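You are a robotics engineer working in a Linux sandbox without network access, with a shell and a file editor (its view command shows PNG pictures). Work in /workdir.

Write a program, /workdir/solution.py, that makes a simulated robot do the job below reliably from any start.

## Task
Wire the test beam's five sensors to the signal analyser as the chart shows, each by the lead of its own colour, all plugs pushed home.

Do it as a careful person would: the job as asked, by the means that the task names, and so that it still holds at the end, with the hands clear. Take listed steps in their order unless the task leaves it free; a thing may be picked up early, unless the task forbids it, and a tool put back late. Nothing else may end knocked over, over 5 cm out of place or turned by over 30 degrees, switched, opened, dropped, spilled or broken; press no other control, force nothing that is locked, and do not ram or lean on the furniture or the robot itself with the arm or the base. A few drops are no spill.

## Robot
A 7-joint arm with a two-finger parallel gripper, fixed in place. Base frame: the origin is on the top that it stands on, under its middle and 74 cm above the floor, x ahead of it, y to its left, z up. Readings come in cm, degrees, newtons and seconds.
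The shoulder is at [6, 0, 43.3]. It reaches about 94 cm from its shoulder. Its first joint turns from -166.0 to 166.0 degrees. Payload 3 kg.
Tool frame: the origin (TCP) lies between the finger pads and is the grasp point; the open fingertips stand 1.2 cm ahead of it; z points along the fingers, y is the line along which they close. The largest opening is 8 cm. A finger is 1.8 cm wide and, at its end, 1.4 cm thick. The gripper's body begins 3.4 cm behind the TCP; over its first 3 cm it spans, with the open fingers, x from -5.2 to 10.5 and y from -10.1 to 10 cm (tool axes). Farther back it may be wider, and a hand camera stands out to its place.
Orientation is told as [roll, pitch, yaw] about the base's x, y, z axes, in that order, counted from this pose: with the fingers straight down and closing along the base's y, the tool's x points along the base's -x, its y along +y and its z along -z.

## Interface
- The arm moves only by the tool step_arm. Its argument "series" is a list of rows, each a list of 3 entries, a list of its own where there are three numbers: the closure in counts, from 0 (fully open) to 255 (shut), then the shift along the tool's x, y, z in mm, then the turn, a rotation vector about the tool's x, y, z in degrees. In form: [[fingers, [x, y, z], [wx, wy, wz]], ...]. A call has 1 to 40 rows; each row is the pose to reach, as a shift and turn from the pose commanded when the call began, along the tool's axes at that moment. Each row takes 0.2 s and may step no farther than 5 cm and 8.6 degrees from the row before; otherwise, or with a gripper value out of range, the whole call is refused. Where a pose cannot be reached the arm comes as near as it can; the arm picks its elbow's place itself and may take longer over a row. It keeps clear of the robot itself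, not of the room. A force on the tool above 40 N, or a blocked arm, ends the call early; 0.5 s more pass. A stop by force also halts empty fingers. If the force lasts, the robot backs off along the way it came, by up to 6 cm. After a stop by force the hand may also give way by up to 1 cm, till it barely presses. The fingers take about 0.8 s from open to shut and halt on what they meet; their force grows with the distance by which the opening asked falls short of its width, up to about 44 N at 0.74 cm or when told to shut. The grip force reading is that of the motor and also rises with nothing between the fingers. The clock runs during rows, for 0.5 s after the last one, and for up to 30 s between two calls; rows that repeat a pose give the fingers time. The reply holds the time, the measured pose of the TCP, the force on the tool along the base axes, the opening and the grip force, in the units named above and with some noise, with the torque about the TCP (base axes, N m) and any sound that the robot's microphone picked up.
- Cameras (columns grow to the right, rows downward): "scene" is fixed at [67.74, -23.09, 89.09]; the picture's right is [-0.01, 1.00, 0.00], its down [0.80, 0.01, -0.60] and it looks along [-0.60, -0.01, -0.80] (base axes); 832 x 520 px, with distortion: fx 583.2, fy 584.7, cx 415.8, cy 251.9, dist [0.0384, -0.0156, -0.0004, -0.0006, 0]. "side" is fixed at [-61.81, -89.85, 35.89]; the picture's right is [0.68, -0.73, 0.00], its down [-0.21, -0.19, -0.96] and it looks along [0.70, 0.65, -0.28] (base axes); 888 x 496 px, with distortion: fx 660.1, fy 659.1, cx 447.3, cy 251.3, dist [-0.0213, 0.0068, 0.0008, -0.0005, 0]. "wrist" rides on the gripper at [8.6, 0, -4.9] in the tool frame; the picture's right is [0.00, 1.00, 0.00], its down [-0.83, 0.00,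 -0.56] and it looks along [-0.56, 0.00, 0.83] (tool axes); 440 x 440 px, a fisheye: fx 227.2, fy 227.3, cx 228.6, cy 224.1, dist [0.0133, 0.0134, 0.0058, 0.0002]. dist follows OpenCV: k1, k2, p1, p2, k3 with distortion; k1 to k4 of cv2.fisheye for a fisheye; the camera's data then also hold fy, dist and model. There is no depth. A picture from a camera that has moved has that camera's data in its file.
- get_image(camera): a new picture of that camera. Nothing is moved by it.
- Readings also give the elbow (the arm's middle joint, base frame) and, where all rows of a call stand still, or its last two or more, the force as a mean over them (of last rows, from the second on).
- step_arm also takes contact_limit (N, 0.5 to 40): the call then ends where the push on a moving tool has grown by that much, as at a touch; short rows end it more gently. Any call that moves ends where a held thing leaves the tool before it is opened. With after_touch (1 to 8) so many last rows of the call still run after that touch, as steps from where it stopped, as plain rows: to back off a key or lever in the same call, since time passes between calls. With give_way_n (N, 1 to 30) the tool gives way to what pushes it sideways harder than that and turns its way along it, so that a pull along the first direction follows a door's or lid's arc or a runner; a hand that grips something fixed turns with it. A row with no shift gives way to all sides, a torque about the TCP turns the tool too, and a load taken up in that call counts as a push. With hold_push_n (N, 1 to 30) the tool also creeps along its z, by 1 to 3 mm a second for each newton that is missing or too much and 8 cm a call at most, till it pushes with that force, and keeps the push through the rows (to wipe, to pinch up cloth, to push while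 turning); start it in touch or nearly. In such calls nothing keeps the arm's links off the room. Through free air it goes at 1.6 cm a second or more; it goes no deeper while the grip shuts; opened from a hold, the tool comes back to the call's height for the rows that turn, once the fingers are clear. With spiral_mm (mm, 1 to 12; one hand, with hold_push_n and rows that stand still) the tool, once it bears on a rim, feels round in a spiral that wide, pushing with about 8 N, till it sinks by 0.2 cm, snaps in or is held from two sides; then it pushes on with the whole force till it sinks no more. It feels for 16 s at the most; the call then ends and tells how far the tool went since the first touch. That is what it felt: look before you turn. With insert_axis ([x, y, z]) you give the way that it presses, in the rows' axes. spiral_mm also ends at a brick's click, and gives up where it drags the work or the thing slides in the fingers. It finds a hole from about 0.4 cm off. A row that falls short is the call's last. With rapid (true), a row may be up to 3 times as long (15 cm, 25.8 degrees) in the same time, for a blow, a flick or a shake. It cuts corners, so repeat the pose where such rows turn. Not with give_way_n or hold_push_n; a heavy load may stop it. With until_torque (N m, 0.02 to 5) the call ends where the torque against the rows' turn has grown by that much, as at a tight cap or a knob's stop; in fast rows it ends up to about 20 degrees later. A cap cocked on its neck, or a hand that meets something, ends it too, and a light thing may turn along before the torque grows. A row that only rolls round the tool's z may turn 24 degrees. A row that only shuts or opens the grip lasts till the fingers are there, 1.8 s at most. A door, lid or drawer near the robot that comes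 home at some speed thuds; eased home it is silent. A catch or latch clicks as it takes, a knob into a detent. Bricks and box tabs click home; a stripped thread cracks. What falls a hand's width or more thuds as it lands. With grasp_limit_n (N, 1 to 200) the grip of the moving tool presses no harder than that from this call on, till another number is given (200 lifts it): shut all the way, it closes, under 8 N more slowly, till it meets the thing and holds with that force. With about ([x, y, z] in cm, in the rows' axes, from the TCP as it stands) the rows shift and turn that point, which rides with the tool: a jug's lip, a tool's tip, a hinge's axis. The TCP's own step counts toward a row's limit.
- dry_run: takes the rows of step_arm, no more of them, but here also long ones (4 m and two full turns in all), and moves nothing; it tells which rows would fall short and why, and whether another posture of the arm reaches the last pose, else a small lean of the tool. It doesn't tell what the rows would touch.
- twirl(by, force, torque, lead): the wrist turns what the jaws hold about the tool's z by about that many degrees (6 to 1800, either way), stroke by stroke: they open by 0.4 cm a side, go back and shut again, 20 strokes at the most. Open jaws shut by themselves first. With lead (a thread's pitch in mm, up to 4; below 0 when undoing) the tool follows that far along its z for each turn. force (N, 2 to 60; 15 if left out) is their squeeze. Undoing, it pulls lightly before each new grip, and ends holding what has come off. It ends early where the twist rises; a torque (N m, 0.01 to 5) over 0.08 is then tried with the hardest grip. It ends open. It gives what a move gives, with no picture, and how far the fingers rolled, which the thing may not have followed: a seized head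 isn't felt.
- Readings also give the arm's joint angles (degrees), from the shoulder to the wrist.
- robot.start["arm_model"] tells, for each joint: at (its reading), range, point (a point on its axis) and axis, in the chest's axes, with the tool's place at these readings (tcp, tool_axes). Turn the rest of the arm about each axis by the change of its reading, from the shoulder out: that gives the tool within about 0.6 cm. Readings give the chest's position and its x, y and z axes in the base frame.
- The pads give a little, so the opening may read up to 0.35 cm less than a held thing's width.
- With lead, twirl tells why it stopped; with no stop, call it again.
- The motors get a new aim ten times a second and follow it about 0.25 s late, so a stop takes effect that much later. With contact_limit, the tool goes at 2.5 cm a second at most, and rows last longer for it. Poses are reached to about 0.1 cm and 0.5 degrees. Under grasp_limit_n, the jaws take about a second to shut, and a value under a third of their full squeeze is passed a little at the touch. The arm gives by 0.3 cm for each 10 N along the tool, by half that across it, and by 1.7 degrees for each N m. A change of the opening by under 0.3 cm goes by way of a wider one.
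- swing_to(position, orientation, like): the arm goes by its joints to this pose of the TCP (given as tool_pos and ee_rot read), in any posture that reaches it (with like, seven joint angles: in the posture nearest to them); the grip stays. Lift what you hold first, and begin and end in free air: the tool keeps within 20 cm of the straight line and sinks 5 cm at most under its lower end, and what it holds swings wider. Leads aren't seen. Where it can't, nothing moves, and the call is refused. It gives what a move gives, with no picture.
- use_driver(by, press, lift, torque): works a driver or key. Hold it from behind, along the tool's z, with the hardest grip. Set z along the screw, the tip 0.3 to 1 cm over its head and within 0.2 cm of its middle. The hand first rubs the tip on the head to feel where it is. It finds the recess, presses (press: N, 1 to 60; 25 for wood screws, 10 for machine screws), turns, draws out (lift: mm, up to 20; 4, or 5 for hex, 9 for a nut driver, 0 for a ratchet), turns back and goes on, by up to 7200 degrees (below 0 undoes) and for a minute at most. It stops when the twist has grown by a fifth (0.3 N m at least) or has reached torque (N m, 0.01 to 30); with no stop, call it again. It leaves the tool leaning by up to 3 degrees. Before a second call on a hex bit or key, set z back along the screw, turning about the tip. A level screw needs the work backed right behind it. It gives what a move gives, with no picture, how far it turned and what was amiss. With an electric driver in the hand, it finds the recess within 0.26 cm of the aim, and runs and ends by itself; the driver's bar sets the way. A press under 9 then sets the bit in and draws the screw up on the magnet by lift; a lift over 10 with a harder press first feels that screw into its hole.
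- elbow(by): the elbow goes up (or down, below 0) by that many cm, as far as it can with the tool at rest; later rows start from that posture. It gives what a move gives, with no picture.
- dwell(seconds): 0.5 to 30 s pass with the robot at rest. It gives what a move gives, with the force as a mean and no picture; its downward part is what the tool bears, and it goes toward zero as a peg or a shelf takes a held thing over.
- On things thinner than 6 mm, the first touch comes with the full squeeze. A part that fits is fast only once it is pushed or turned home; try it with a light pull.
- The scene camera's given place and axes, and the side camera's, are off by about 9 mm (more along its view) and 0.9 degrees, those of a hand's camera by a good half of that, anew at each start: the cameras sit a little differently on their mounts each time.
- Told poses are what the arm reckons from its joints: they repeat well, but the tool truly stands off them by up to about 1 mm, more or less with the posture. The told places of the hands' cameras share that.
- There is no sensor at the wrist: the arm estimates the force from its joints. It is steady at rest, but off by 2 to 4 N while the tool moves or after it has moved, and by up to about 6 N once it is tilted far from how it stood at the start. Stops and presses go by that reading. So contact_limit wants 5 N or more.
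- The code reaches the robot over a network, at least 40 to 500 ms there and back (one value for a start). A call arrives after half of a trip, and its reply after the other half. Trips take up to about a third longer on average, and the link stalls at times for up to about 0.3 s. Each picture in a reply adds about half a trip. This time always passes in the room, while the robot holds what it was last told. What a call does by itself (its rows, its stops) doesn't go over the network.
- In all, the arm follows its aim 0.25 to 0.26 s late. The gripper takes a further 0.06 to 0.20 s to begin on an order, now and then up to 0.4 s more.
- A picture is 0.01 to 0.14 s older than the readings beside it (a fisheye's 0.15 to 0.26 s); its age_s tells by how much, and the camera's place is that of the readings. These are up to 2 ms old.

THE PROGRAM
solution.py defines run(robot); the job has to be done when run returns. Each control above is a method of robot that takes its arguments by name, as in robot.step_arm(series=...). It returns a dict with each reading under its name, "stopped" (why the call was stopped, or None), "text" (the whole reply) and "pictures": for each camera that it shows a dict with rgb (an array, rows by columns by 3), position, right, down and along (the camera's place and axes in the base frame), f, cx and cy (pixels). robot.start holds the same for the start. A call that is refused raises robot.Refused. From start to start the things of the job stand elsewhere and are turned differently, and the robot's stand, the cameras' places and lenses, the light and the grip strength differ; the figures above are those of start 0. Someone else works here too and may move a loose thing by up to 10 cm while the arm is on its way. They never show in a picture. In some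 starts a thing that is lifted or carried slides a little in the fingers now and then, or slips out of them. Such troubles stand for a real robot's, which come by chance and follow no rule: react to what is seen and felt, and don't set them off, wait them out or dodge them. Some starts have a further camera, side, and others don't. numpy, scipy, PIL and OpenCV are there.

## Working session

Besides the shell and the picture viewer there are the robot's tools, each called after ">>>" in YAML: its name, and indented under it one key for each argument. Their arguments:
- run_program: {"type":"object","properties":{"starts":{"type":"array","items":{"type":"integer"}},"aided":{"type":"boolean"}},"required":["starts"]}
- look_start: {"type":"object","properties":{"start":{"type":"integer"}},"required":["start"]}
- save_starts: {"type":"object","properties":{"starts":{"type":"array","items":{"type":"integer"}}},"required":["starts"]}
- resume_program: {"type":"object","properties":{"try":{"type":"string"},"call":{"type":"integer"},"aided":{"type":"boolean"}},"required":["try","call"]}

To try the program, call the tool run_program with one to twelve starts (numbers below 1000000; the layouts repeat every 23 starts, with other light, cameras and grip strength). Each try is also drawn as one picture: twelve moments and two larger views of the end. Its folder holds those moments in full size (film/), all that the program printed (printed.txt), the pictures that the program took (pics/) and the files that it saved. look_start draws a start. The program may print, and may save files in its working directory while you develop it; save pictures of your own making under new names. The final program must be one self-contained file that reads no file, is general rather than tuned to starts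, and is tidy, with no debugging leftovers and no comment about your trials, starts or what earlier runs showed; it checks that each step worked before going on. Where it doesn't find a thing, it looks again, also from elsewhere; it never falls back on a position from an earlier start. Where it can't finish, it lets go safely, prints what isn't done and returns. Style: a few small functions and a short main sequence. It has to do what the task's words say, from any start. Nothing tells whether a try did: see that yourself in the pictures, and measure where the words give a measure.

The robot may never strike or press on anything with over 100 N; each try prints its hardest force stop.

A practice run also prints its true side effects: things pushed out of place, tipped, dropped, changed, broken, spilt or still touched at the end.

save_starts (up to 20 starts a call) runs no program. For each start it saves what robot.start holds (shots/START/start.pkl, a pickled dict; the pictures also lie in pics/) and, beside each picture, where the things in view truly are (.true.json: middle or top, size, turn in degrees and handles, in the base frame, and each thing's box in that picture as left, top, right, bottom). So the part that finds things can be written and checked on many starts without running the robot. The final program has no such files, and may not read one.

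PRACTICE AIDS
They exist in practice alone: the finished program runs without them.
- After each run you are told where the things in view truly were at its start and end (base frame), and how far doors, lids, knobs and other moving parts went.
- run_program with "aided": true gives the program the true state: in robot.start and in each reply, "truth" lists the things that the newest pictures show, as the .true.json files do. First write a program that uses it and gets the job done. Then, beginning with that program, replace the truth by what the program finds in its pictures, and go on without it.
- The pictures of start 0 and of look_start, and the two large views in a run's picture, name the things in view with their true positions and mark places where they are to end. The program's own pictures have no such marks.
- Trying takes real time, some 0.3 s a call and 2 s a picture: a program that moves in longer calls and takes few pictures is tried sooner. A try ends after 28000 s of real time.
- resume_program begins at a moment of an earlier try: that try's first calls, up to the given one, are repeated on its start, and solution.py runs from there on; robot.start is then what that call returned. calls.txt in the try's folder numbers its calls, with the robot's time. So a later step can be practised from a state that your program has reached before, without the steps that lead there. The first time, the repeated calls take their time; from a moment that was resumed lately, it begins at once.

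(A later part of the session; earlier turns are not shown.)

```bash
mkdir -p /workdir/src && cd /workdir/src && cat > a_geo.py <<'E'
"""Wires the test beam's five sensors to the signal analyser as the chart shows.

Lengths are in cm and in the base frame unless a comment says otherwise; angles are in degrees.
"""
from itertools import combinations, product

import cv2
import numpy as np
from scipy.ndimage import maximum_filter
from scipy.optimize import least_squares, linear_sum_assignment
from scipy.spatial.transform import Rotation

UP = np.array([0., 0., 1.])
FINGERS_DOWN = np.diag([-1., 1., -1.])


class Trouble(Exception):
    """A step did not work."""


# ---------------------------------------------------------------- geometry

def unit(v):
    v = np.asarray(v, float)
    return v / np.linalg.norm(v, axis=-1, keepdims=True)


def turn(vector):
    """The rotation matrix of a rotation vector."""
    return cv2.Rodrigues(np.radians(np.asarray(vector, float)))[0]


def turn_between(a, b):
    """The rotation vector, in the axes a, that leads to the axes b."""
    return Rotation.from_matrix(a.T @ b).as_rotvec(degrees=True)


def heading(azimuth, elevation=0.):
    a, e = np.radians([azimuth, elevation])
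    return np.array([np.cos(a) * np.cos(e), np.sin(a) * np.cos(e), np.sin(e)])


def azimuth_of(v):
    return np.degrees(np.arctan2(v[1], v[0]))


def wrap(angle, middle=0.):
    return (angle - middle + 180) % 360 - 180 + middle


def hand_axes(azimuth, tilt):
    """Tool axes with the camera side towards the azimuth, raised by the tilt."""
    x, z = heading(azimuth, tilt), heading(azimuth, tilt - 90)
    return np.column_stack([x, np.cross(z, x), z])


def grid(*ranges):
    return np.stack(np.meshgrid(*ranges, indexing='ij'), -1)


# ---------------------------------------------------------------- pictures

CAMERA_PLACE = np.array([8.6, 0., -4.9])
CAMERA_AXES = turn([0, -34.2, 0]) @ turn([0, 0, 90])


class View:
    """A picture of the hand camera; `mount` is the shared correction of that camera's seat."""

    def __init__(self, picture, mount):
        self.rgb = np.asarray(picture['rgb'], np.float32)
        self.mount = mount
        self.focal = np.array([picture['f'], picture['fy']])
        self.middle = np.array([picture['cx'], picture['cy']])
        self.lens = np.r_[picture['dist'][3::-1], 1.]
        self.told_place = np.array(picture['position'], float)
        self.told_axes = np.column_stack([picture['right'], picture['down'], picture['along']])

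    @property
    def place(self):
        return self.told_place + self.told_axes @ self.mount[:3]

    def pixels(self, points):
        local = (points - self.place) @ self.told_axes @ turn(self.mount[3:])
        radius = np.hypot(local[..., 0], local[..., 1]) + 1e-9
        angle = np.arctan2(radius, local[..., 2])
        scale = angle * np.polyval(self.lens, angle ** 2) / radius
        return local[..., :2] * scale[..., None] * self.focal + self.middle

    def sample(self, points, image=None):
        """The picture's values (or those of an image derived from it) at a grid of points."""
        where = self.pixels(points).astype(np.float32)
        return cv2.remap(self.rgb if image is None else image, where, None, cv2.INTER_LINEAR)


def level_grid(middle, half, step):
    """Points of a level rectangle round `middle`."""
    x, y = (np.arange(-h, h + step / 2, step) for h in np.broadcast_to(half, 2))
    return grid(x, y, [0.])[:, :, 0] + middle


def blur(image, sigma):
    return cv2.GaussianBlur(image, (0, 0), sigma)


def correlate(image, kernel):
    return cv2.filter2D(image, -1, kernel.astype(np.float32), borderType=cv2.BORDER_REPLICATE)


def peaks(score, spacing, least):
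    found = np.argwhere((score == maximum_filter(score, spacing)) & (score > least))
    return [tuple(index) for index in found]
E
cat > b_sock.py <<'E'


# ---------------------------------------------------------------- sockets

def round_marks(view, middle, half, radius):
    """Centres and roundness of the rings and discs on a level surface round `middle`."""
    step = radius / 10
    points = level_grid(middle, np.add(half, radius), step)
    gx, gy = np.gradient(blur(view.sample(points), .7), axis=(0, 1))
    xx, xy, yy = ((a * b).sum(2) for a, b in ((gx, gx), (gx, gy), (gy, gy)))
    damping = 1 / np.sqrt(xx + yy + 9)
    xx, xy, yy = xx * damping, xy * damping, yy * damping
    u, v = np.mgrid[-10:11, -10:11]
    disc, twice = (np.hypot(u, v) <= 10) * 1., 2 * np.arctan2(v, u)
    radial = correlate(xx - yy, disc * np.cos(twice)) + correlate(2 * xy, disc * np.sin(twice))
    lopsided = np.hypot(correlate(xx - yy, disc), correlate(2 * xy, disc))
    score = (radial - .5 * lopsided) / correlate(xx + yy + .5, disc)
    marks = []
    for i, j in peaks(score[10:-10, 10:-10], 15, .3):
        window = np.s_[i:i + 21, j:j + 21]
        tensor = np.stack([xx[window], xy[window], xy[window], yy[window]], -1).reshape(-1, 2, 2)
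        shift = meeting_point(tensor, np.column_stack([u.ravel(), v.ravel()]))
        marks.append((points[i + 10, j + 10] + step * np.r_[shift, 0], score[i + 10, j + 10]))
    return marks


def meeting_point(tensor, pixels):
    """Where the gradients of a round mark point; those of stray edges are given no weight."""
    strength = np.trace(tensor, axis1=1, axis2=2) + 1e-9
    across = strength[:, None, None] * np.eye(2) - tensor
    centre = np.zeros(2)
    for _ in range(5):
        arm = pixels - centre
        miss = np.einsum('ni,nij,nj->n', arm, across, arm) / strength
        weighted = across * (np.exp(-miss / 6) * (np.linalg.norm(arm, axis=1) < 9.5))[:, None, None]
        centre = np.linalg.solve(weighted.sum(0) + 1e-6 * np.eye(2), np.einsum('nij,nj->i', weighted, pixels))
    return centre
E
cd /workdir && cat > d1.py <<'E'
import pickle,time
exec(open('src/a_geo.py').read()); exec(open('src/b_sock.py').read())
np.set_printoptions(suppress=True,linewidth=200,precision=2)
for s in [1,3,7,8,17,18]:
    L=pickle.load(open(f'runs/008_start{s}/log.pkl','rb')); m=np.zeros(6)
    V=[View(p,m) for p in L]
    print(s,(L[1]['tool'][1]@CAMERA_AXES-V[1].told_axes).round(3).ravel())
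    for k in (1,2):
        t=time.time()
        print(' A',k,[(np.r_[p[:2],q].round(2).tolist()) for p,q in round_marks(V[k],np.array([23,-26,5.2]),(12,20),1.3)])
        print(' S',k,[(np.r_[p[:2],q].round(2).tolist()) for p,q in round_marks(V[k],np.array([23,2,5.6]),(8,18),.7)],round(time.time()-t,2))
E
python d1.py
```

```text
1 [-0.  0. -0. -0.  0. -0. -0. -0. -0.]
 A 1 [[10.82, -32.43, 0.31], [12.26, -12.45, 0.48], [13.5, -14.63, 0.3], [13.5, -12.77, 0.42], [18.15, -10.88, 0.39], [19.28, -8.48, 0.43], [19.36, -7.47, 0.46], [19.45, -6.18, 0.31], [19.79, -35.43, 0.35], [20.03, -21.51, 0.39], [20.14, -17.59, 0.51], [20.18, -13.63, 0.43], [21.58, -35.41, 0.3], [21.93, -20.94, 0.33], [21.88, -16.9, 0.4], [22.45, -28.61, 0.34], [22.39, -24.54, 0.34], [22.55, -6.59, 0.75], [23.23, -34.33, 0.94], [22.98, -40.68, 0.39], [23.28, -30.42, 0.96], [23.34, -26.5, 0.98], [23.41, -22.59, 0.97], [23.49, -18.67, 0.98], [23.55, -14.73, 0.95], [24.7, -32.42, 0.51], [24.62, -28.44, 0.58], [24.76, -24.58, 0.55], [24.79, -20.65, 0.61], [24.04, -17.82, 0.46], [24.91, -35.21, 0.35], [25.53, -8.48, 0.58], [27.77, -28.62, 0.39], [29.34, -24.05, 0.46], [29.78, -29.08, 0.32], [30.33, -20.8, 0.43], [31.28, -25.54, 0.46], [32.78, -24.18, 0.46], [34.11, -27.09, 0.53], [35.22, -29.43, 0.47]]
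 S 1 [[15.14, -8.87, 0.42], [15.31, 12.75, 0.31], [15.38, 19.09, 0.51], [15.34, 13.59, 0.38], [17.59, 6.39, 0.31], [17.59, 12.45, 0.3], [18.88, 18.23, 0.44], [19.03, -13.36, 0.53], [18.97, -9.1, 0.56], [19.13, -6.24, 0.6], [19.07, -4.55, 0.54], [19.14, -2.13, 0.55], [19.02, 3.39, 0.44], [19.05, 5.8, 0.53], [19.05, -0.63, 0.35], [19.22, 1.78, 0.5], [19.2, 4.53, 0.56], [19.22, 7.22, 0.37], [19.17, 9.71, 0.46], [19.37, -3.36, 0.7], [19.37, 0.52, 0.71], [19.55, -11.44, 0.36], [19.58, -7.53, 0.41], [19.64, -4.36, 0.39], [19.69, -2.04, 0.53], [19.84, -0.42, 0.32], [19.74, 1.68, 0.39], [19.68, 3.54, 0.4], [19.7, 5.76, 0.51], [19.77, 7.54, 0.5], [19.9, 9.59, 0.33], [19.84, 15.2, 0.4], [19.92, -8.76, 0.41], [19.71, -6.48, 0.43], [20.05, 12.03, 0.33], [20.04, 13.9, 0.43], [20.12, 16.84, 0.79], [20.2, -13.56, 0.73], [21.05, 12.96, 0.47], [21.09, -8.46, 0.59], [21.03, 17.15, 0.32], [21.4, -5.05, 0.35], [21.31, -0.43, 0.31], [21.57, 4.11, 0.33], [21.42, -13.26, 0.44], [22.04, -3.12, 0.34], [22.04, 1.29, 0.51], [22.12, 5.63, 0.6], [22.23, 10.1, 0.6], [22.54, -6.68, 0.96], [22.54, -1.97, 0.91], [22.56, 2.73, 0.89], [22.55, 7.43, 0.94], [22.55, 12.12, 0.74], [22.9, 5.53, 0.57], [22.92, 1.25, 0.55], [22.99, -3.22, 0.32], [23.52, -14.69, 0.95], [23.9, -8.49, 0.52], [24.0, 13.04, 0.35], [24.03, 17.47, 0.35], [24.93, 16.87, 0.87], [25.04, -8.99, 0.42], [25.07, 13.96, 0.48], [25.26, 15.19, 0.44], [25.32, -13.23, 0.45], [25.83, 9.64, 0.3], [25.95, -9.15, 0.66], [26.43, 17.31, 0.54], [26.85, -13.29, 0.31], [27.74, -15.36, 0.53], [27.9, -13.99, 0.4], [28.7, -12.94, 0.48], [29.61, 17.1, 0.31], [30.35, -4.35, 0.32], [30.26, -3.32, 0.49], [30.47, -1.7, 0.51]] 0.13
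 A 2 [[11.13, -17.11, 0.58], [11.39, -35.7, 0.36], [11.79, -27.3, 0.42], [11.69, -19.58, 0.4], [16.48, -39.02, 0.34], [15.82, -6.7, 0.36], [18.26, -37.38, 0.34], [16.41, -30.94, 0.43], [19.6, -36.61, 0.34], [19.63, -32.81, 0.33], [19.71, -6.03, 0.37], [20.5, -31.83, 0.33], [20.18, -28.58, 0.37], [20.41, -13.15, 0.46], [21.93, -27.21, 0.45], [21.68, -12.98, 0.37], [22.73, -30.82, 0.33], [22.86, -24.78, 0.44], [22.48, -19.69, 0.41], [22.73, -6.48, 0.53], [23.59, -25.83, 0.93], [23.64, -21.97, 0.94], [23.68, -18.1, 0.94], [23.7, -14.22, 0.94], [24.71, -29.22, 0.3], [24.76, -23.91, 0.57], [24.96, -20.08, 0.52], [24.93, -16.28, 0.47], [25.24, -13.27, 0.33], [25.95, -5.91, 0.49], [27.72, -26.88, 0.33], [29.78, -26.26, 0.37], [30.63, -22.26, 0.46], [31.53, -25.24, 0.3], [32.78, -7.4, 0.35], [33.55, -21.13, 0.31], [34.92, -21.05, 0.42]]
 S 2 [[15.18, 13.76, 0.37], [15.17, 16.18, 0.37], [19.07, -14.52, 0.32], [19.16, -12.42, 0.6], [19.49, 10.95, 0.35], [19.77, -5.98, 0.66], [19.69, -3.39, 0.57], [19.72, -1.65, 0.53], [19.69, 0.54, 0.61], [19.58, 2.16, 0.34], [19.78, 4.41, 0.54], [19.74, 7.08, 0.53], [19.72, 8.39, 0.66], [19.89, 9.82, 0.48], [19.99, -4.51, 0.4], [19.97, -0.5, 0.7], [19.97, 3.22, 0.77], [20.17, 16.04, 0.52], [20.23, -3.28, 0.51], [20.12, 4.21, 0.46], [20.18, 6.13, 0.55], [20.21, 8.07, 0.54], [20.25, 10.04, 0.49], [20.25, 11.81, 0.49], [20.36, -6.89, 0.52], [20.28, -5.94, 0.6], [20.29, 0.66, 0.48], [20.32, 17.45, 0.89], [20.48, -12.71, 0.64], [21.35, 14.18, 0.58], [21.44, -6.7, 0.52], [21.87, 4.34, 0.41], [21.78, -3.19, 0.46], [21.67, 1.39, 0.42], [21.84, 9.24, 0.36], [21.87, -12.42, 0.44], [22.37, -0.85, 0.35], [22.28, 11.29, 0.31], [22.42, -4.82, 0.33], [22.72, -1.58, 0.94], [22.71, 3.09, 0.92], [22.68, 12.46, 0.9], [22.74, -6.25, 0.94], [22.71, 7.78, 0.87], [23.28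, -4.74, 0.54], [23.29, -0.77, 0.38], [23.3, 11.24, 0.39], [23.75, -13.87, 0.94], [24.01, 4.83, 0.4], [23.93, 9.31, 0.43], [24.04, 14.14, 0.55], [24.1, -6.79, 0.62], [25.08, 17.5, 0.9], [25.4, -5.94, 0.5], [25.39, -7.11, 0.53], [25.4, 18.38, 0.4], [25.44, 15.79, 0.5], [25.98, 13.09, 0.5], [26.05, 10.96, 0.58], [26.24, -5.82, 0.56], [26.15, 12.21, 0.37], [26.81, 17.95, 0.34], [27.08, 12.15, 0.4], [27.19, 14.25, 0.44], [27.36, 11.01, 0.3], [27.92, -14.52, 0.39], [28.08, -13.16, 0.32], [28.46, 15.58, 0.47], [28.71, -12.13, 0.37], [28.81, 6.0, 0.33], [28.9, 13.9, 0.4], [29.13, 13.29, 0.47], [30.21, -2.68, 0.37], [30.67, -3.69, 0.51], [30.64, 19.34, 0.49], [31.06, -2.31, 0.37]] 0.12
3 [ 0. -0.  0. -0. -0. -0. -0.  0. -0.]
 A 1 [[12.36, -11.74, 0.47], [13.69, -12.03, 0.48], [15.57, -6.4, 0.32], [15.81, -9.7, 0.34], [17.86, -12.87, 0.32], [18.62, -31.0, 0.31], [18.79, -27.24, 0.33], [18.88, -24.93, 0.35], [18.95, -23.33, 0.31], [19.23, -17.27, 0.42], [19.36, -13.37, 0.39], [19.38, -8.2, 0.49], [19.46, -7.02, 0.43], [20.22, -45.33, 0.39], [20.98, -16.64, 0.42], [20.87, -13.12, 0.35], [21.82, -33.84, 0.93], [21.96, -30.0, 0.95], [22.13, -26.14, 0.94], [22.31, -22.29, 0.93], [22.51, -18.43, 0.96], [22.68, -14.55, 0.98], [22.7, -6.12, 0.77], [22.9, -31.74, 0.37], [23.1, -28.12, 0.37], [23.33, -24.02, 0.43], [23.64, -20.37, 0.48], [23.81, -16.41, 0.47], [24.1, -34.82, 0.41], [25.73, -8.15, 0.56], [26.54, -28.19, 0.52], [28.72, -19.62, 0.32], [29.03, -22.3, 0.36], [30.86, -23.69, 0.43], [32.45, -22.68, 0.55], [33.74, -24.88, 0.51], [34.74, -26.42, 0.41]]
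 S 1 [[15.35, -8.48, 0.41], [15.39, 19.31, 0.46], [15.56, -9.61, 0.33], [15.44, 13.63, 0.38], [15.96, -6.36, 0.31], [16.45, 18.94, 0.31], [18.18, -13.0, 0.44], [18.19, 18.5, 0.32], [19.05, 18.16, 0.47], [19.14, -8.7, 0.64], [19.29, 3.81, 0.39], [19.28, -5.8, 0.59], [19.26, -4.31, 0.48], [19.28, -1.81, 0.54], [19.24, -0.31, 0.36], [19.37, 1.95, 0.43], [19.34, 4.82, 0.54], [19.44, 6.11, 0.53], [19.33, 7.58, 0.42], [19.45, 9.97, 0.36], [19.41, -13.3, 0.71], [19.51, -7.13, 0.4], [19.54, -3.01, 0.76], [19.53, 0.84, 0.69], [19.53, -11.21, 0.32], [19.88, -8.44, 0.39], [19.93, 3.81, 0.39], [19.8, 7.63, 0.44], [19.85, 9.81, 0.39], [19.93, 15.19, 0.33], [19.96, -5.82, 0.42], [19.9, -1.75, 0.41], [19.96, 1.94, 0.41], [19.98, -3.89, 0.33], [20.13, 14.13, 0.51], [20.3, 17.07, 0.47], [20.55, -13.01, 0.43], [21.2, 13.12, 0.47], [21.24, -7.9, 0.58], [21.62, -0.14, 0.32], [21.12, 17.31, 0.3], [21.76, 4.75, 0.3], [22.17, 1.55, 0.5], [22.31, 5.99, 0.58], [22.65, -14.5, 0.92], [22.68, -6.2, 0.97], [22.68, -1.55, 0.88], [22.69, 3.09, 0.89], [22.68, 7.75, 0.92], [22.68, 12.4, 0.74], [22.85, 10.32, 0.59], [22.99, 5.97, 0.6], [23.02, 1.61, 0.57], [23.05, -2.76, 0.38], [23.77, -4.68, 0.4], [24.08, -8.2, 0.5], [24.2, 17.38, 0.47], [24.15, 13.31, 0.31], [24.29, -13.22, 0.33], [24.61, -11.03, 0.34], [25.03, 17.14, 0.72], [25.06, 14.21, 0.46], [25.46, -8.45, 0.36], [25.36, 15.46, 0.34], [26.11, -8.64, 0.6], [26.46, 17.14, 0.55], [26.82, -15.27, 0.5], [27.02, -13.9, 0.43], [27.59, -13.04, 0.44], [28.07, -11.81, 0.33], [28.39, -4.59, 0.3], [28.55, 17.11, 0.32], [29.19, 12.22, 0.35], [29.69, -3.38, 0.36], [30.38, 1.62, 0.31], [30.22, -2.32, 0.52], [30.49, -0.83, 0.46]] 0.12
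 A 2 [[10.92, -15.95, 0.56], [11.3, -18.45, 0.48], [11.5, -27.96, 0.4], [17.54, -41.81, 0.34], [14.83, -32.42, 0.44], [17.79, -38.03, 0.34], [16.74, -32.47, 0.32], [19.01, -33.6, 0.32], [19.33, -12.65, 0.48], [19.22, -31.42, 0.34], [20.56, -26.94, 0.55], [20.78, -23.26, 0.49], [20.8, -18.99, 0.38], [20.68, -12.84, 0.37], [21.27, -30.61, 0.33], [22.04, -25.21, 0.91], [22.2, -21.41, 0.94], [21.4, -28.6, 0.33], [22.33, -17.58, 0.92], [22.39, -13.76, 0.75], [22.57, -5.75, 0.3], [23.27, -28.87, 0.33], [23.4, -23.44, 0.51], [23.51, -19.75, 0.47], [26.95, -28.3, 0.32], [27.85, -26.06, 0.37], [28.98, -22.83, 0.42], [29.7, -27.29, 0.31], [30.47, -21.85, 0.37], [31.62, -25.11, 0.3], [34.51, -21.19, 0.53]]
 S 2 [[15.21, -3.79, 0.32], [15.18, 14.05, 0.36], [16.62, -2.15, 0.35], [17.8, 17.9, 0.31], [18.11, -11.79, 0.49], [18.29, 16.84, 0.31], [19.24, -15.93, 0.5], [19.39, -12.2, 0.58], [19.49, 11.31, 0.34], [19.58, -5.24, 0.59], [19.67, -2.68, 0.57], [19.59, -1.04, 0.46], [19.7, 1.05, 0.54], [19.72, 4.99, 0.48], [19.73, 8.82, 0.58], [19.7, 7.51, 0.53], [19.68, 10.11, 0.47], [19.87, -3.94, 0.41], [19.89, 0.03, 0.71], [19.89, 3.71, 0.76], [19.91, 16.21, 0.48], [20.28, -6.36, 0.39], [20.13, -5.19, 0.6], [20.06, 6.61, 0.49], [20.1, 8.63, 0.55], [20.15, 12.26, 0.44], [20.27, 17.79, 0.89], [20.34, -12.13, 0.42], [21.07, -14.01, 0.3], [21.14, 18.38, 0.38], [21.4, -6.13, 0.49], [21.43, 14.56, 0.56], [21.65, -2.41, 0.4], [21.68, 2.2, 0.43], [21.71, 5.1, 0.38], [21.54, 6.38, 0.3], [21.52, 9.82, 0.39], [21.63, -12.05, 0.37], [22.24, -0.31, 0.34], [22.2, 11.73, 0.35], [22.55, -0.95, 0.93], [22.56, 3.65, 0.91], [22.55, 12.88, 0.88], [22.63, -13.45, 0.83], [22.58, -5.55, 0.89], [22.58, 8.26, 0.88], [22.84, -3.82, 0.63], [23.09, -0.23, 0.39], [23.15, 11.62, 0.4], [23.69, 5.28, 0.37], [23.76, 9.76,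 0.45], [23.91, -6.11, 0.56], [23.95, 14.42, 0.45], [24.94, 17.83, 0.88], [25.24, -6.66, 0.53], [25.18, -5.14, 0.5], [25.19, 16.45, 0.42], [25.24, 18.65, 0.33], [25.76, 13.83, 0.36], [25.87, 12.81, 0.36], [25.86, -5.19, 0.64], [26.13, 11.73, 0.62], [26.33, 17.22, 0.37], [26.41, 18.27, 0.32], [26.67, -14.22, 0.3], [26.85, -12.88, 0.33], [26.79, 12.97, 0.4], [27.29, 15.06, 0.43], [27.54, -11.93, 0.52], [27.68, 11.69, 0.31], [28.01, 16.05, 0.51], [28.39, 12.65, 0.35], [28.54, 14.64, 0.41], [28.64, -2.34, 0.3], [28.83, 13.94, 0.52], [29.17, 15.95, 0.31], [29.4, 18.35, 0.38], [29.73, -1.6, 0.44], [30.05, 19.99, 0.41], [30.16, -2.57, 0.52], [30.43, 0.29, 0.52], [31.04, 4.9, 0.42], [31.08, 19.49, 0.42]] 0.12
7 [-0.  0. -0.  0.  0. -0. -0. -0.  0.]
 A 1 [[12.1, -12.3, 0.48], [13.53, -12.45, 0.47], [14.98, -39.89, 0.31], [16.57, -40.3, 0.41], [17.02, -42.93, 0.31], [18.28, -40.63, 0.35], [18.97, -32.83, 0.41], [19.61, -12.56, 0.44], [19.44, -7.12, 0.67], [19.54, -11.4, 0.47], [19.49, -9.65, 0.43], [20.22, -40.19, 0.94], [20.85, -26.83, 0.34], [21.42, -36.43, 0.94], [21.99, -41.61, 0.39], [21.87, -9.03, 0.36], [22.08, -38.73, 0.49], [22.38, -30.65, 0.34], [22.12, -23.08, 0.46], [22.64, -32.66, 0.95], [22.82, -11.31, 0.85], [22.79, -6.38, 0.72], [22.95, -34.89, 0.47], [23.44, -27.14, 0.33], [23.38, -19.26, 0.47], [23.87, -28.9, 0.96], [24.71, -31.18, 0.54], [24.6, -22.88, 0.41], [25.1, -25.12, 0.95], [24.87, -19.47, 0.45], [25.27, -27.72, 0.5], [25.77, -12.58, 0.59], [26.09, -35.63, 0.51], [26.33, -21.32, 0.97], [27.03, -23.71, 0.45], [30.24, -24.12, 0.32], [30.75, -28.95, 0.39], [32.63, -25.98, 0.48], [33.51, -22.02, 0.4], [33.9, -24.2, 0.48], [34.46, -27.69, 0.43]]
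 S 1 [[14.99, 12.13, 0.3], [15.12, 19.67, 0.48], [15.25, -7.81, 0.3], [15.31, -12.45, 0.32], [16.91, 19.02, 0.3], [18.27, 18.75, 0.32], [18.81, 11.39, 0.34], [19.03, 5.02, 0.33], [19.0, -13.05, 0.55], [19.09, 6.52, 0.31], [19.26, -10.46, 0.45], [19.23, -6.07, 0.59], [19.02, -1.97, 0.46], [19.12, -0.3, 0.47], [19.16, 2.22, 0.55], [19.17, 3.8, 0.45], [19.24, -8.34, 0.41], [19.09, -4.47, 0.3], [19.27, 0.92, 0.57], [19.5, -7.21, 0.7], [19.48, -3.22, 0.72], [19.73, -11.44, 0.43], [19.98, 11.28, 0.5], [19.91, -0.14, 0.4], [19.86, 2.04, 0.41], [19.9, 4.15, 0.52], [19.89, 6.1, 0.33], [19.92, -10.45, 0.43], [20.08, -8.52, 0.32], [19.89, -6.23, 0.5], [19.96, -1.85, 0.43], [20.05, 8.53, 0.37], [19.99, 10.22, 0.43], [20.18, -13.0, 0.51], [20.25, 13.07, 0.76], [21.15, 9.23, 0.49], [21.15, -12.9, 0.52], [21.28, 13.58, 0.34], [21.45, 0.01, 0.36], [22.19, -2.97, 0.37], [22.1, 13.51, 0.3], [22.25, 1.6, 0.48], [22.41, 6.23, 0.54], [22.8, -6.49, 0.92], [22.79, -1.66, 0.92], [22.77, 3.18, 0.95], [22.76, 8.03, 0.89], [22.81, -11.31, 0.95], [22.82, 17.84, 0.31], [23.08, 6.13, 0.55], [23.13, 1.58, 0.49], [23.24, -7.33, 0.33], [23.2, -2.89, 0.37], [23.9, -4.95, 0.39], [23.92, -0.16, 0.33], [24.1, -12.82, 0.54], [24.2, 9.28, 0.39], [24.01, 13.73, 0.37], [25.19, 13.06, 0.83], [25.34, -12.92, 0.58], [25.3, 10.24, 0.41], [25.4, 11.28, 0.57], [26.09, -12.9, 0.62], [28.11, -13.81, 0.32], [28.5, -10.54, 0.31], [29.59, -1.86, 0.38], [30.76, -8.16, 0.31]] 0.11
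 A 2 [[10.95, -17.89, 0.51], [11.41, -33.69, 0.44], [11.83, -19.85, 0.3], [17.5, -44.28, 0.34], [17.44, -38.68, 0.34], [15.74, -6.93, 0.32], [18.8, -36.89, 0.34], [16.27, -30.19, 0.34], [19.71, -10.01, 0.43], [19.87, -11.6, 0.4], [20.0, -8.73, 0.38], [19.89, -6.91, 0.34], [21.16, -31.53, 0.32], [23.1, -30.67, 0.34], [22.31, -18.19, 0.31], [22.32, -22.92, 0.32], [22.94, -11.56, 0.53], [22.96, -6.66, 0.67], [23.21, -8.82, 0.49], [23.46, -26.09, 0.42], [23.52, -19.1, 0.33], [24.46, -22.57, 0.46], [25.47, -27.99, 0.33], [25.28, -24.94, 0.88], [25.09, -19.16, 0.46], [26.09, -11.5, 0.45], [26.23, -9.77, 0.58], [25.08, -24.89, 0.32], [26.5, -21.15, 0.96], [27.08, -23.54, 0.55], [27.43, -26.19, 0.33], [30.11, -25.73, 0.33], [30.01, -16.29, 0.31], [32.28, -24.85, 0.34], [33.95, -21.09, 0.53], [33.99, -7.12, 0.42]]
 S 2 [[14.98, 16.18, 0.36], [15.34, -2.88, 0.32], [15.78, 17.96, 0.3], [16.87, -15.35, 0.3], [18.24, -5.32, 0.32], [19.48, 7.31, 0.37], [19.71, 4.5, 0.59], [19.71, -9.96, 0.63], [19.75, -3.29, 0.59], [19.66, -1.59, 0.32], [19.62, 0.62, 0.48], [19.71, 2.32, 0.45], [19.7, 6.06, 0.48], [19.74, 8.63, 0.46], [19.84, -7.14, 0.6], [19.89, -5.68, 0.51], [19.79, 3.34, 0.51], [20.01, -0.59, 0.76], [19.91, 14.33, 0.34], [20.02, -4.4, 0.73], [20.32, 11.74, 0.53], [20.21, -8.52, 0.36], [20.24, 0.48, 0.43], [20.31, 2.26, 0.43], [20.24, 6.41, 0.5], [20.26, 8.48, 0.43], [20.39, -11.08, 0.55], [20.26, -7.18, 0.52], [20.36, -5.48, 0.44], [20.35, -3.3, 0.5], [20.21, 4.38, 0.51], [20.4, 13.27, 0.92], [20.42, -9.78, 0.55], [20.49, 10.63, 0.37], [21.44, -12.44, 0.36], [21.54, 10.28, 0.69], [21.53, -11.22, 0.48], [21.74, 6.1, 0.38], [21.76, -3.18, 0.41], [21.93, 1.67, 0.36], [21.85, 4.83, 0.37], [21.84, -7.9, 0.35], [22.53, -12.83, 0.31], [22.56, -0.87, 0.39], [22.51, -9.64, 0.46], [22.54, -4.99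, 0.4], [22.85, 8.01, 0.92], [22.9, -1.61, 0.92], [22.88, 3.2, 0.96], [22.97, -11.22, 0.94], [22.93, -6.41, 0.91], [23.25, -8.59, 0.7], [23.36, -5.0, 0.52], [23.4, -0.65, 0.42], [23.37, -9.33, 0.42], [24.12, 4.86, 0.38], [24.34, 10.19, 0.62], [24.42, -11.17, 0.58], [25.27, 15.44, 0.43], [25.27, 13.28, 0.89], [25.41, 14.69, 0.39], [25.42, 10.64, 0.36], [25.67, -9.99, 0.54], [25.53, 11.82, 0.49], [25.59, -11.16, 0.62], [26.12, 8.23, 0.31], [26.47, -9.81, 0.64], [26.6, 14.19, 0.43], [26.9, 12.99, 0.31], [27.11, 17.72, 0.31], [27.58, 11.74, 0.39], [27.62, 13.2, 0.32], [28.35, 14.72, 0.42], [28.44, 15.6, 0.44], [28.37, 13.41, 0.31], [28.68, 11.9, 0.39], [29.34, 16.61, 0.47], [29.52, 12.92, 0.35], [29.78, 7.28, 0.38], [29.77, 15.1, 0.42], [30.15, 14.27, 0.51], [30.89, -2.27, 0.33]] 0.11
< truncated lines 16-17 >
...27.13, 0.35], [31.48, -23.59, 0.48], [32.84, -26.32, 0.45], [33.48, -29.12, 0.31], [34.98, -31.58, 0.39]]
 S 1 [[16.61, 14.88, 0.31], [17.68, 18.72, 0.32], [18.21, -13.29, 0.52], [18.59, 18.32, 0.38], [18.63, -8.83, 0.58], [18.77, -6.06, 0.44], [18.82, -4.41, 0.46], [18.78, -1.99, 0.51], [18.77, 1.87, 0.46], [18.88, 6.12, 0.55], [18.78, 9.85, 0.34], [18.82, -7.29, 0.45], [18.77, 3.51, 0.44], [18.81, 4.76, 0.52], [18.89, 7.52, 0.38], [19.01, -3.14, 0.69], [19.02, 0.74, 0.71], [19.43, -11.75, 0.3], [19.36, -0.27, 0.33], [19.25, 5.86, 0.41], [19.37, 7.96, 0.39], [19.44, -8.68, 0.39], [19.54, -5.8, 0.33], [19.39, -4.37, 0.42], [19.34, -1.98, 0.51], [19.53, 1.95, 0.34], [19.33, 3.88, 0.36], [19.53, 9.84, 0.4], [19.65, 14.14, 0.42], [19.73, 17.1, 0.7], [19.85, -13.84, 0.73], [20.65, 13.15, 0.45], [20.75, -8.27, 0.63], [20.74, 17.35, 0.33], [21.06, 4.47, 0.38], [21.19, -13.53, 0.4], [21.66, -2.92, 0.34], [21.67, 1.5, 0.57], [21.78, 5.99, 0.58], [22.1, -6.43, 0.94], [22.12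, -1.72, 0.9], [22.12, 2.97, 0.88], [22.12, 7.68, 0.92], [22.13, 12.38, 0.78], [22.39, 10.33, 0.63], [22.43, 5.85, 0.61], [22.5, -2.92, 0.35], [22.5, 1.5, 0.57], [23.1, -15.14, 0.93], [23.37, -0.15, 0.3], [23.48, 17.62, 0.4], [23.56, -8.29, 0.53], [23.58, 13.24, 0.34], [24.53, 17.11, 0.83], [24.75, -8.76, 0.41], [24.64, 14.1, 0.45], [24.76, 15.45, 0.45], [25.14, -13.89, 0.34], [25.54, -8.72, 0.6], [25.75, -10.07, 0.35], [25.9, 17.31, 0.54], [27.27, -16.03, 0.49], [27.53, -14.66, 0.4], [28.22, -13.8, 0.53], [29.34, -3.0, 0.55], [29.62, -1.47, 0.48], [30.26, 1.86, 0.3], [30.51, -3.26, 0.36]] 0.12
 A 2 [[11.01, -28.66, 0.34], [10.8, -19.67, 0.34], [11.61, -39.51, 0.35], [16.28, -38.05, 0.34], [14.95, -31.89, 0.42], [17.72, -36.61, 0.34], [18.12, -33.85, 0.33], [18.94, -13.35, 0.5], [19.21, -5.89, 0.36], [20.92, -31.4, 0.34], [20.71, -27.71, 0.48], [21.32, -24.74, 0.4], [21.41, -20.32, 0.3], [21.2, -13.57, 0.47], [22.08, -6.33, 0.46], [22.31, -26.29, 0.92], [22.57, -22.48, 0.94], [22.82, -18.64, 0.96], [23.76, -30.15, 0.3], [23.05, -14.79, 0.88], [23.74, -24.39, 0.52], [23.98, -20.57, 0.52], [23.95, -17.13, 0.41], [25.25, -5.92, 0.31], [26.54, -27.37, 0.35], [28.51, -26.31, 0.36], [29.42, -22.35, 0.45], [30.37, -24.82, 0.3], [33.23, -21.13, 0.31], [35.04, -21.04, 0.3]]
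 S 2 [[16.63, 12.9, 0.31], [18.55, -14.39, 0.32], [18.57, -12.72, 0.58], [19.05, 11.0, 0.36], [19.11, -5.93, 0.57], [19.0, -1.57, 0.44], [19.29, 0.62, 0.57], [19.31, 4.37, 0.51], [19.3, 8.44, 0.57], [19.34, 10.08, 0.44], [19.32, 11.97, 0.44], [19.35, -9.27, 0.32], [19.28, 7.16, 0.47], [19.53, -4.37, 0.43], [19.47, -0.38, 0.68], [19.47, 3.33, 0.76], [19.53, 15.88, 0.51], [19.85, -15.17, 0.34], [19.78, -6.88, 0.47], [19.73, -5.79, 0.58], [19.66, -3.2, 0.5], [19.7, 0.53, 0.47], [19.64, 6.19, 0.48], [19.71, 8.39, 0.54], [19.72, 10.18, 0.49], [19.72, 11.78, 0.44], [19.81, 17.51, 0.9], [19.91, -13.1, 0.56], [20.79, -6.71, 0.48], [20.97, 14.35, 0.53], [21.09, 4.93, 0.35], [21.3, -2.94, 0.4], [21.29, 1.68, 0.35], [21.27, 6.04, 0.31], [21.42, -12.99, 0.52], [21.81, -0.78, 0.33], [22.14, -6.13, 0.89], [22.11, -1.48, 0.9], [22.12, 3.16, 0.91], [22.14, 7.84, 0.85], [22.12, 12.51, 0.9], [22.54, -4.54, 0.56], [22.65, -0.81, 0.36], [22.7, 11.28, 0.35], [23.14, -14.45, 0.92], [23.4, 4.75, 0.35], [23.5, -6.47, 0.57], [23.65, 14.19, 0.52], [24.55, 17.52, 0.88], [24.79, -5.62, 0.5], [24.77, -6.9, 0.51], [24.84, 15.98, 0.47], [24.89, 18.36, 0.37], [25.34, 13.08, 0.39], [25.42, 12.2, 0.4], [25.74, -5.7, 0.58], [25.67, 10.95, 0.59], [25.94, 17.01, 0.32], [26.46, 12.41, 0.36], [26.75, 14.36, 0.4], [27.24, -15.31, 0.35], [27.46, -13.96, 0.37], [27.7, 15.51, 0.38], [27.9, -11.45, 0.32], [28.18, -3.04, 0.31], [28.24, -13.02, 0.4], [28.21, 6.08, 0.33], [28.25, 14.02, 0.44], [28.41, 13.29, 0.5], [29.28, -2.59, 0.37], [29.68, -3.74, 0.48], [29.71, 13.71, 0.31], [29.7, 19.38, 0.53], [30.31, -2.36, 0.41], [30.91, 18.91, 0.46], [30.94, -3.53, 0.36], [31.09, 10.21, 0.34]] 0.12
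17 [-0.  0. -0.  0.  0. -0. -0. -0. -0.]
 A 1 [[11.47, -12.02, 0.56], [13.92, -9.46, 0.31], [15.01, -43.62, 0.43], [16.72, -43.55, 0.41], [16.89, -41.14, 0.36], [17.09, -22.9, 0.34], [16.95, -39.36, 0.35], [17.12, -37.01, 0.3], [17.36, -32.86, 0.42], [17.52, -31.03, 0.33], [17.58, -28.69, 0.47], [17.82, -26.88, 0.3], [17.84, -24.52, 0.46], [18.12, -20.31, 0.43], [18.2, -12.54, 0.45], [18.22, -11.13, 0.48], [18.23, -9.32, 0.58], [18.22, -6.59, 0.75], [18.38, -43.44, 0.42], [19.21, -39.78, 0.34], [19.95, -20.39, 0.34], [20.16, -12.36, 0.38], [20.43, -42.45, 0.94], [20.67, -38.33, 0.95], [20.89, -34.17, 0.94], [21.14, -30.02, 0.92], [21.4, -25.84, 0.94], [21.57, -10.99, 0.82], [21.68, -21.65, 0.95], [21.59, -5.73, 0.57], [21.89, -40.55, 0.45], [22.02, -32.11, 0.37], [21.9, -36.66, 0.44], [22.22, -27.82, 0.38], [22.4, -43.46, 0.43], [22.53, -23.72, 0.46], [23.47, -20.8, 0.43], [24.77, -12.5, 0.59], [25.65, -36.71, 0.54], [28.36, -26.1, 0.33], [28.13, -24.46, 0.32], [29.38, -21.8, 0.44], [29.72, -24.4, 0.39], [31.24, -28.3, 0.52], [32.49, -23.0, 0.32], [33.01, -29.96, 0.61], [33.41, -27.02, 0.37], [33.1, -25.58, 0.42], [34.53, -32.13, 0.32], [34.8, -28.81, 0.36]]
 S 1 [[15.53, -14.14, 0.33], [17.78, -12.8, 0.63], [17.79, 6.32, 0.37], [18.03, -9.95, 0.51], [18.03, -7.64, 0.46], [17.93, -5.48, 0.57], [17.83, -1.22, 0.55], [17.94, 0.76, 0.53], [18.05, 3.28, 0.57], [18.01, 5.27, 0.47], [18.01, 7.16, 0.42], [17.99, -11.15, 0.37], [17.96, -3.6, 0.42], [18.06, 1.91, 0.54], [18.26, -6.68, 0.7], [18.27, -2.46, 0.75], [18.64, 12.98, 0.55], [18.64, -9.81, 0.56], [18.75, -5.24, 0.43], [18.81, 0.83, 0.37], [18.79, -12.91, 0.61], [18.91, -8.08, 0.41], [18.87, -1.28, 0.32], [18.66, 3.04, 0.56], [18.93, 5.33, 0.45], [18.83, 7.27, 0.45], [18.86, 11.96, 0.44], [18.99, 10.11, 0.4], [19.0, 17.11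, 0.3], [19.05, 15.09, 0.69], [20.04, -12.65, 0.61], [20.03, 11.0, 0.49], [19.93, 15.56, 0.32], [20.15, -4.27, 0.32], [20.66, -2.69, 0.31], [20.31, 1.04, 0.33], [20.1, 18.05, 0.33], [21.02, -6.82, 0.37], [21.06, -2.02, 0.41], [21.16, 2.88, 0.58], [21.22, 8.95, 0.35], [21.33, 7.87, 0.6], [21.57, -10.99, 0.95], [21.6, -5.86, 0.93], [21.63, -0.7, 0.91], [21.65, 4.48, 0.95], [21.66, 9.7, 0.87], [22.02, 7.61, 0.59], [22.12, -6.86, 0.31], [22.15, -2.11, 0.44], [22.1, 2.66, 0.57], [22.1, 8.98, 0.38], [22.49, 17.66, 0.41], [22.82, -4.15, 0.42], [22.86, 0.96, 0.38], [22.99, -12.74, 0.55], [23.23, 10.97, 0.43], [24.2, -12.85, 0.5], [24.33, 15.03, 0.71], [24.29, 9.94, 0.36], [24.46, 11.87, 0.48], [24.61, 12.99, 0.63], [25.27, -12.81, 0.63], [27.51, 17.48, 0.3], [28.58, 17.33, 0.33], [28.99, -1.21, 0.35], [28.97, 6.97, 0.44], [30.09, -0.32, 0.63], [30.23, -1.43, 0.36], [30.29, 0.79, 0.31], [30.43, 1.99, 0.39], [30.69, 3.78, 0.38], [30.55, 17.5, 0.33]] 0.12
 A 2 [[18.58, -44.84, 0.35], [23.64, -44.78, 0.33], [16.74, -35.52, 0.33], [16.61, -21.47, 0.32], [16.99, -18.94, 0.3], [17.47, -30.41, 0.41], [18.27, -34.3, 0.33], [17.69, -28.56, 0.33], [17.76, -26.16, 0.38], [18.01, -16.33, 0.34], [18.0, -21.88, 0.35], [18.43, -12.69, 0.47], [18.48, -11.15, 0.41], [18.54, -9.67, 0.39], [18.62, -7.87, 0.41], [18.21, -31.77, 0.34], [19.64, -28.77, 0.49], [19.59, -21.69, 0.33], [20.95, -24.23, 0.34], [21.36, -27.45, 0.88], [21.5, -12.97, 0.52], [21.47, -7.67, 0.77], [22.25, -30.88, 0.33], [21.62, -23.22, 0.95], [21.65, -6.23, 0.47], [21.65, -10.67, 0.43], [22.73, -25.37, 0.47], [22.95, -27.41, 0.34], [23.28, -21.88, 0.37], [24.86, -12.8, 0.53], [25.12, -10.88, 0.59], [26.36, -28.23, 0.35], [26.04, -16.54, 0.4], [26.51, -18.96, 0.38], [28.29, -26.76, 0.35], [29.02, -22.72, 0.43], [29.31, -25.83, 0.31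], [30.23, -25.06, 0.31], [30.58, -22.09, 0.42], [31.98, -24.51, 0.3], [32.91, -21.18, 0.36], [33.37, -9.17, 0.31], [33.26, -5.82, 0.46], [34.63, -26.5, 0.31], [35.08, -21.25, 0.46]]
 S 2 [[15.05, -7.14, 0.31], [15.33, 14.84, 0.31], [16.85, -6.05, 0.32], [18.14, 7.43, 0.37], [18.38, -11.01, 0.62], [18.25, -8.06, 0.58], [18.45, -3.98, 0.59], [18.48, -6.53, 0.54], [18.33, -2.28, 0.35], [18.44, 0.35, 0.53], [18.42, 2.15, 0.55], [18.42, 4.49, 0.59], [18.47, 6.4, 0.51], [18.42, 8.71, 0.47], [18.47, 3.2, 0.54], [18.67, -5.08, 0.7], [18.68, -1.03, 0.77], [18.77, 15.08, 0.4], [18.92, 12.26, 0.56], [18.99, -12.36, 0.64], [18.88, -9.42, 0.34], [18.93, -8.16, 0.58], [18.97, -6.44, 0.47], [19.04, -2.23, 0.31], [18.98, 0.25, 0.47], [18.96, 1.97, 0.52], [19.03, 13.91, 0.85], [19.14, -10.89, 0.58], [18.9, -3.89, 0.51], [18.93, 4.36, 0.56], [19.07, 6.42, 0.49], [19.05, 8.43, 0.48], [19.22, 10.99, 0.42], [20.05, -12.53, 0.42], [20.46, -8.92, 0.35], [20.48, 1.32, 0.4], [20.41, 4.81, 0.41], [20.12, 6.21, 0.38], [20.43, 10.73, 0.64], [20.32, -3.94, 0.52], [20.51, 9.74, 0.41], [20.86, 3.65, 0.32], [21.08, -1.33, 0.32], [21.05, 7.34, 0.37], [21.12, -5.77, 0.42], [21.35, -10.6, 0.39], [21.51, -7.42, 0.94], [21.54, -2.25, 0.92], [21.53, -12.59, 0.86], [21.55, 2.95, 0.95], [21.56, 8.18, 0.94], [21.84, -9.78, 0.66], [22.03, -10.67, 0.46], [22.06, -5.74, 0.58], [22.17, -1.36, 0.36], [22.17, 3.59, 0.34], [22.15, 7.44, 0.41], [22.28, 19.77, 0.32], [23.0, 4.65, 0.33], [23.13, 5.61, 0.3], [23.24, -12.49, 0.63], [23.27, 10.57, 0.62], [23.69, 16.28, 0.37], [23.74, 15.0, 0.54], [24.25, 13.83, 0.77], [24.3, -10.77, 0.52], [24.45, -12.18, 0.56], [24.55, 10.94, 0.52], [24.53, 12.28, 0.57], [24.99, 15.92, 0.46], [25.11, 19.92, 0.41], [25.31, 8.26, 0.31], [25.29, 14.18, 0.37], [25.45, -10.88, 0.6], [25.62, 13.28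, 0.45], [26.33, 14.17, 0.45], [26.6, -15.8, 0.36], [26.93, 12.78, 0.39], [26.84, 16.86, 0.32], [26.97, 17.92, 0.52], [27.12, -6.16, 0.33], [27.27, 14.58, 0.36], [27.82, 18.98, 0.58], [27.99, 13.24, 0.37], [28.1, 2.1, 0.34], [28.42, 15.54, 0.37], [28.53, 13.85, 0.39], [28.75, 16.95, 0.35], [29.09, 8.74, 0.36], [29.28, 15.69, 0.47], [29.27, 18.19, 0.48], [29.9, -3.67, 0.5], [30.47, -5.37, 0.46], [30.47, -1.59, 0.3], [30.89, -3.15, 0.43], [30.93, -3.86, 0.34]] 0.12
18 [-0.  0. -0.  0.  0. -0. -0. -0.  0.]
 A 1 [[10.95, -12.01, 0.37], [10.96, -14.72, 0.33], [12.4, -12.31, 0.42], [15.33, -16.36, 0.45], [16.79, -20.13, 0.43], [17.04, -15.37, 0.37], [18.25, -23.87, 0.46], [18.82, -18.54, 0.37], [18.61, -8.45, 0.42], [18.73, -7.1, 0.44], [18.97, -16.1, 0.97], [19.3, -22.08, 0.42], [19.68, -27.59, 0.49], [20.42, -19.87, 0.97], [20.35, -14.58, 0.34], [20.68, -18.4, 0.47], [21.15, -31.35, 0.39], [22.54, -26.87, 0.39], [21.92, -38.03, 0.32], [21.87, -23.61, 0.97], [21.97, -33.49, 0.33], [21.99, -6.15, 0.69], [22.02, -22.84, 0.47], [22.59, -35.07, 0.37], [23.49, -30.09, 0.4], [23.42, -37.24, 0.4], [23.31, -27.35, 0.96], [23.2, -24.58, 0.46], [24.29, -33.33, 0.4], [24.77, -31.1, 0.96], [24.67, -36.53, 0.31], [25.26, -8.26, 0.61], [24.93, -28.65, 0.5], [26.21, -34.84, 0.97], [26.56, -32.58, 0.55], [28.12, -21.48, 0.31], [28.33, -24.72, 0.42], [28.52, -34.95, 0.47], [28.85, -23.53, 0.36], [30.59, -26.48, 0.48], [32.39, -25.28, 0.44], [32.71, -35.83, 0.37], [33.18, -22.41, 0.32], [33.64, -27.72, 0.5], [35.12, -30.02, 0.46]]
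 S 1 [[15.42, -16.23, 0.31], [16.32, -15.52, 0.35], [18.16, 18.41, 0.52], [18.42, -8.74, 0.64], [18.38, 9.41, 0.34], [18.57, -5.83, 0.58], [18.51, -4.01, 0.5], [18.56, -1.61, 0.58], [18.45, 2.3, 0.55], [18.55, 6.55, 0.56], [18.53, -0.04, 0.37], [18.5, 4.12, 0.41], [18.65, 8.25, 0.41], [18.63, -7.15, 0.33], [18.61, 5.29, 0.57], [18.79, -2.87, 0.72], [18.79, 1.13, 0.74], [18.99, -16.02, 0.93], [19.05, 16.3, 0.4], [19.25, -5.81, 0.52], [19.08, -1.61, 0.49], [19.25, 2.48, 0.36], [19.25, 4.31, 0.38], [19.44, -8.61, 0.33], [19.25, -4.21, 0.42], [19.1, 6.16, 0.4], [19.36, 8.52, 0.42], [19.29, 10.48, 0.4], [19.53, 14.99, 0.56], [19.54, 18.21, 0.71], [20.38, -14.24, 0.46], [20.54, -8.02, 0.52], [20.54, 14.15, 0.5], [20.42, 17.76, 0.36], [20.67, -4.53, 0.31], [20.86, 0.14, 0.37], [20.87, 4.98, 0.31], [21.36, -13.78, 0.48], [21.53, 1.92, 0.56], [21.55, 6.43, 0.55], [21.99, -6.24, 0.94], [22.01, -1.37, 0.9], [22.02, 3.51, 0.86], [22.03, 8.38, 0.94], [22.03, 13.28, 0.76], [22.33, 11.08, 0.62], [22.34, 6.6, 0.63], [22.44, -2.65, 0.39], [22.48, 1.89, 0.58], [22.92, -13.67, 0.41], [23.3, -15.04, 0.61], [23.32, 17.37, 0.39], [23.23, -12.57, 0.32], [23.14, 0.0, 0.32], [23.47, -8.12, 0.43], [23.54, 14.17, 0.43], [24.71, -8.64, 0.32], [24.67, 15.01, 0.53], [24.91, 16.11, 0.4], [25.58, -8.79, 0.61], [25.76, 17.35, 0.51], [27.11, 15.75, 0.31], [28.28, 5.91, 0.3], [29.21, -3.53, 0.31], [29.74, -2.3, 0.54], [29.78, -1.47, 0.33], [30.13, -0.49, 0.47], [30.2, 1.01, 0.31], [30.75, -2.09, 0.41]] 0.11
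 A 2 [[31.91, -59.88, 0.32], [20.32, -46.17, 0.32], [16.72, -39.39, 0.32], [15.33, -16.65, 0.41], [18.52, -37.85, 0.32], [16.79, -20.39, 0.36], [16.48, -15.78, 0.39], [17.37, -30.91, 0.52], [19.43, -36.27, 0.33], [18.24, -24.13, 0.34], [18.63, -18.63, 0.41], [18.95, -16.41, 0.96], [19.68, -27.84, 0.36], [19.72, -31.71, 0.3], [19.61, -22.89, 0.42], [20.39, -14.7, 0.37], [20.4, -20.16, 0.96], [20.45, -17.57, 0.53], [21.54, -25.94, 0.42], [21.71, -30.43, 0.32], [21.85, -23.89, 0.95], [21.95, -6.84, 0.65], [22.18, -22.42, 0.51], [23.87, -25.21, 0.56], [23.61, -28.13, 0.37], [25.94, -28.31, 0.33], [26.88, -26.95, 0.3], [28.73, -25.94, 0.35], [30.69, -22.01, 0.45], [32.62, -8.15, 0.35], [33.41, -21.29, 0.34], [34.21, -6.53, 0.42], [35.19, -21.39, 0.32]]
 S 2 [[15.47, -16.18, 0.49], [16.58, -15.16, 0.42], [18.71, -6.28, 0.4], [18.78, 11.27, 0.37], [18.96, -3.37, 0.44], [18.94, -1.81, 0.46], [19.07, 0.6, 0.5], [18.81, 2.1, 0.34], [19.04, 4.68, 0.51], [19.07, 8.36, 0.59], [19.02, -4.64, 0.37], [19.02, 6.21, 0.5], [19.13, 10.32, 0.46], [19.09, 12.33, 0.47], [19.03, -16.01, 0.94], [19.05, 7.27, 0.53], [19.24, -0.57, 0.68], [19.25, 3.28, 0.76], [19.27, 16.51, 0.54], [19.53, -7.32, 0.31], [19.35, -3.51, 0.38], [19.43, 0.56, 0.51], [19.64, 4.55, 0.5], [19.45, 6.32, 0.5], [19.56, 8.34, 0.53], [19.6, 10.32, 0.49], [19.57, 12.35, 0.49], [19.62, 18.12, 0.85], [20.71, -6.99, 0.44], [20.77, 14.62, 0.6], [20.93, -3.37, 0.45], [20.88, 0.42, 0.33], [21.17, 1.8, 0.42], [21.06, 4.56, 0.45], [20.83, 6.01, 0.34], [20.91, 9.66, 0.37], [21.62, -1.0, 0.37], [21.67, -13.41, 0.41], [21.61, 11.78, 0.33], [21.98, -6.61, 0.94], [21.99, -1.76, 0.92], [22.01, 3.11, 0.93], [22.02, 8.01, 0.87], [22.02, 12.89, 0.92], [22.61, -0.94, 0.38], [22.71, 11.52, 0.38], [22.95, -13.64, 0.33], [23.33, -15.0, 0.53], [23.33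, -12.59, 0.53], [23.37, 4.88, 0.41], [23.26, 9.52, 0.39], [23.41, 0.41, 0.31], [23.6, 14.62, 0.54], [23.69, -7.13, 0.36], [24.55, 18.11, 0.83], [25.01, 16.82, 0.34], [24.86, 19.03, 0.42], [25.5, 12.72, 0.35], [25.67, -6.19, 0.51], [25.87, 11.71, 0.58], [26.57, 12.85, 0.45], [26.52, 15.32, 0.42], [26.82, 14.55, 0.44], [27.0, 11.5, 0.35], [28.02, 14.87, 0.31], [28.11, 16.51, 0.59], [28.3, 12.62, 0.3], [28.5, 14.96, 0.35], [28.97, -5.02, 0.33], [28.85, 14.06, 0.45], [29.04, 16.06, 0.51], [29.22, 19.44, 0.33], [29.72, -3.08, 0.42], [29.81, 15.28, 0.31], [30.18, -4.25, 0.51], [30.62, -2.57, 0.34], [31.13, 19.24, 0.43]] 0.11
```

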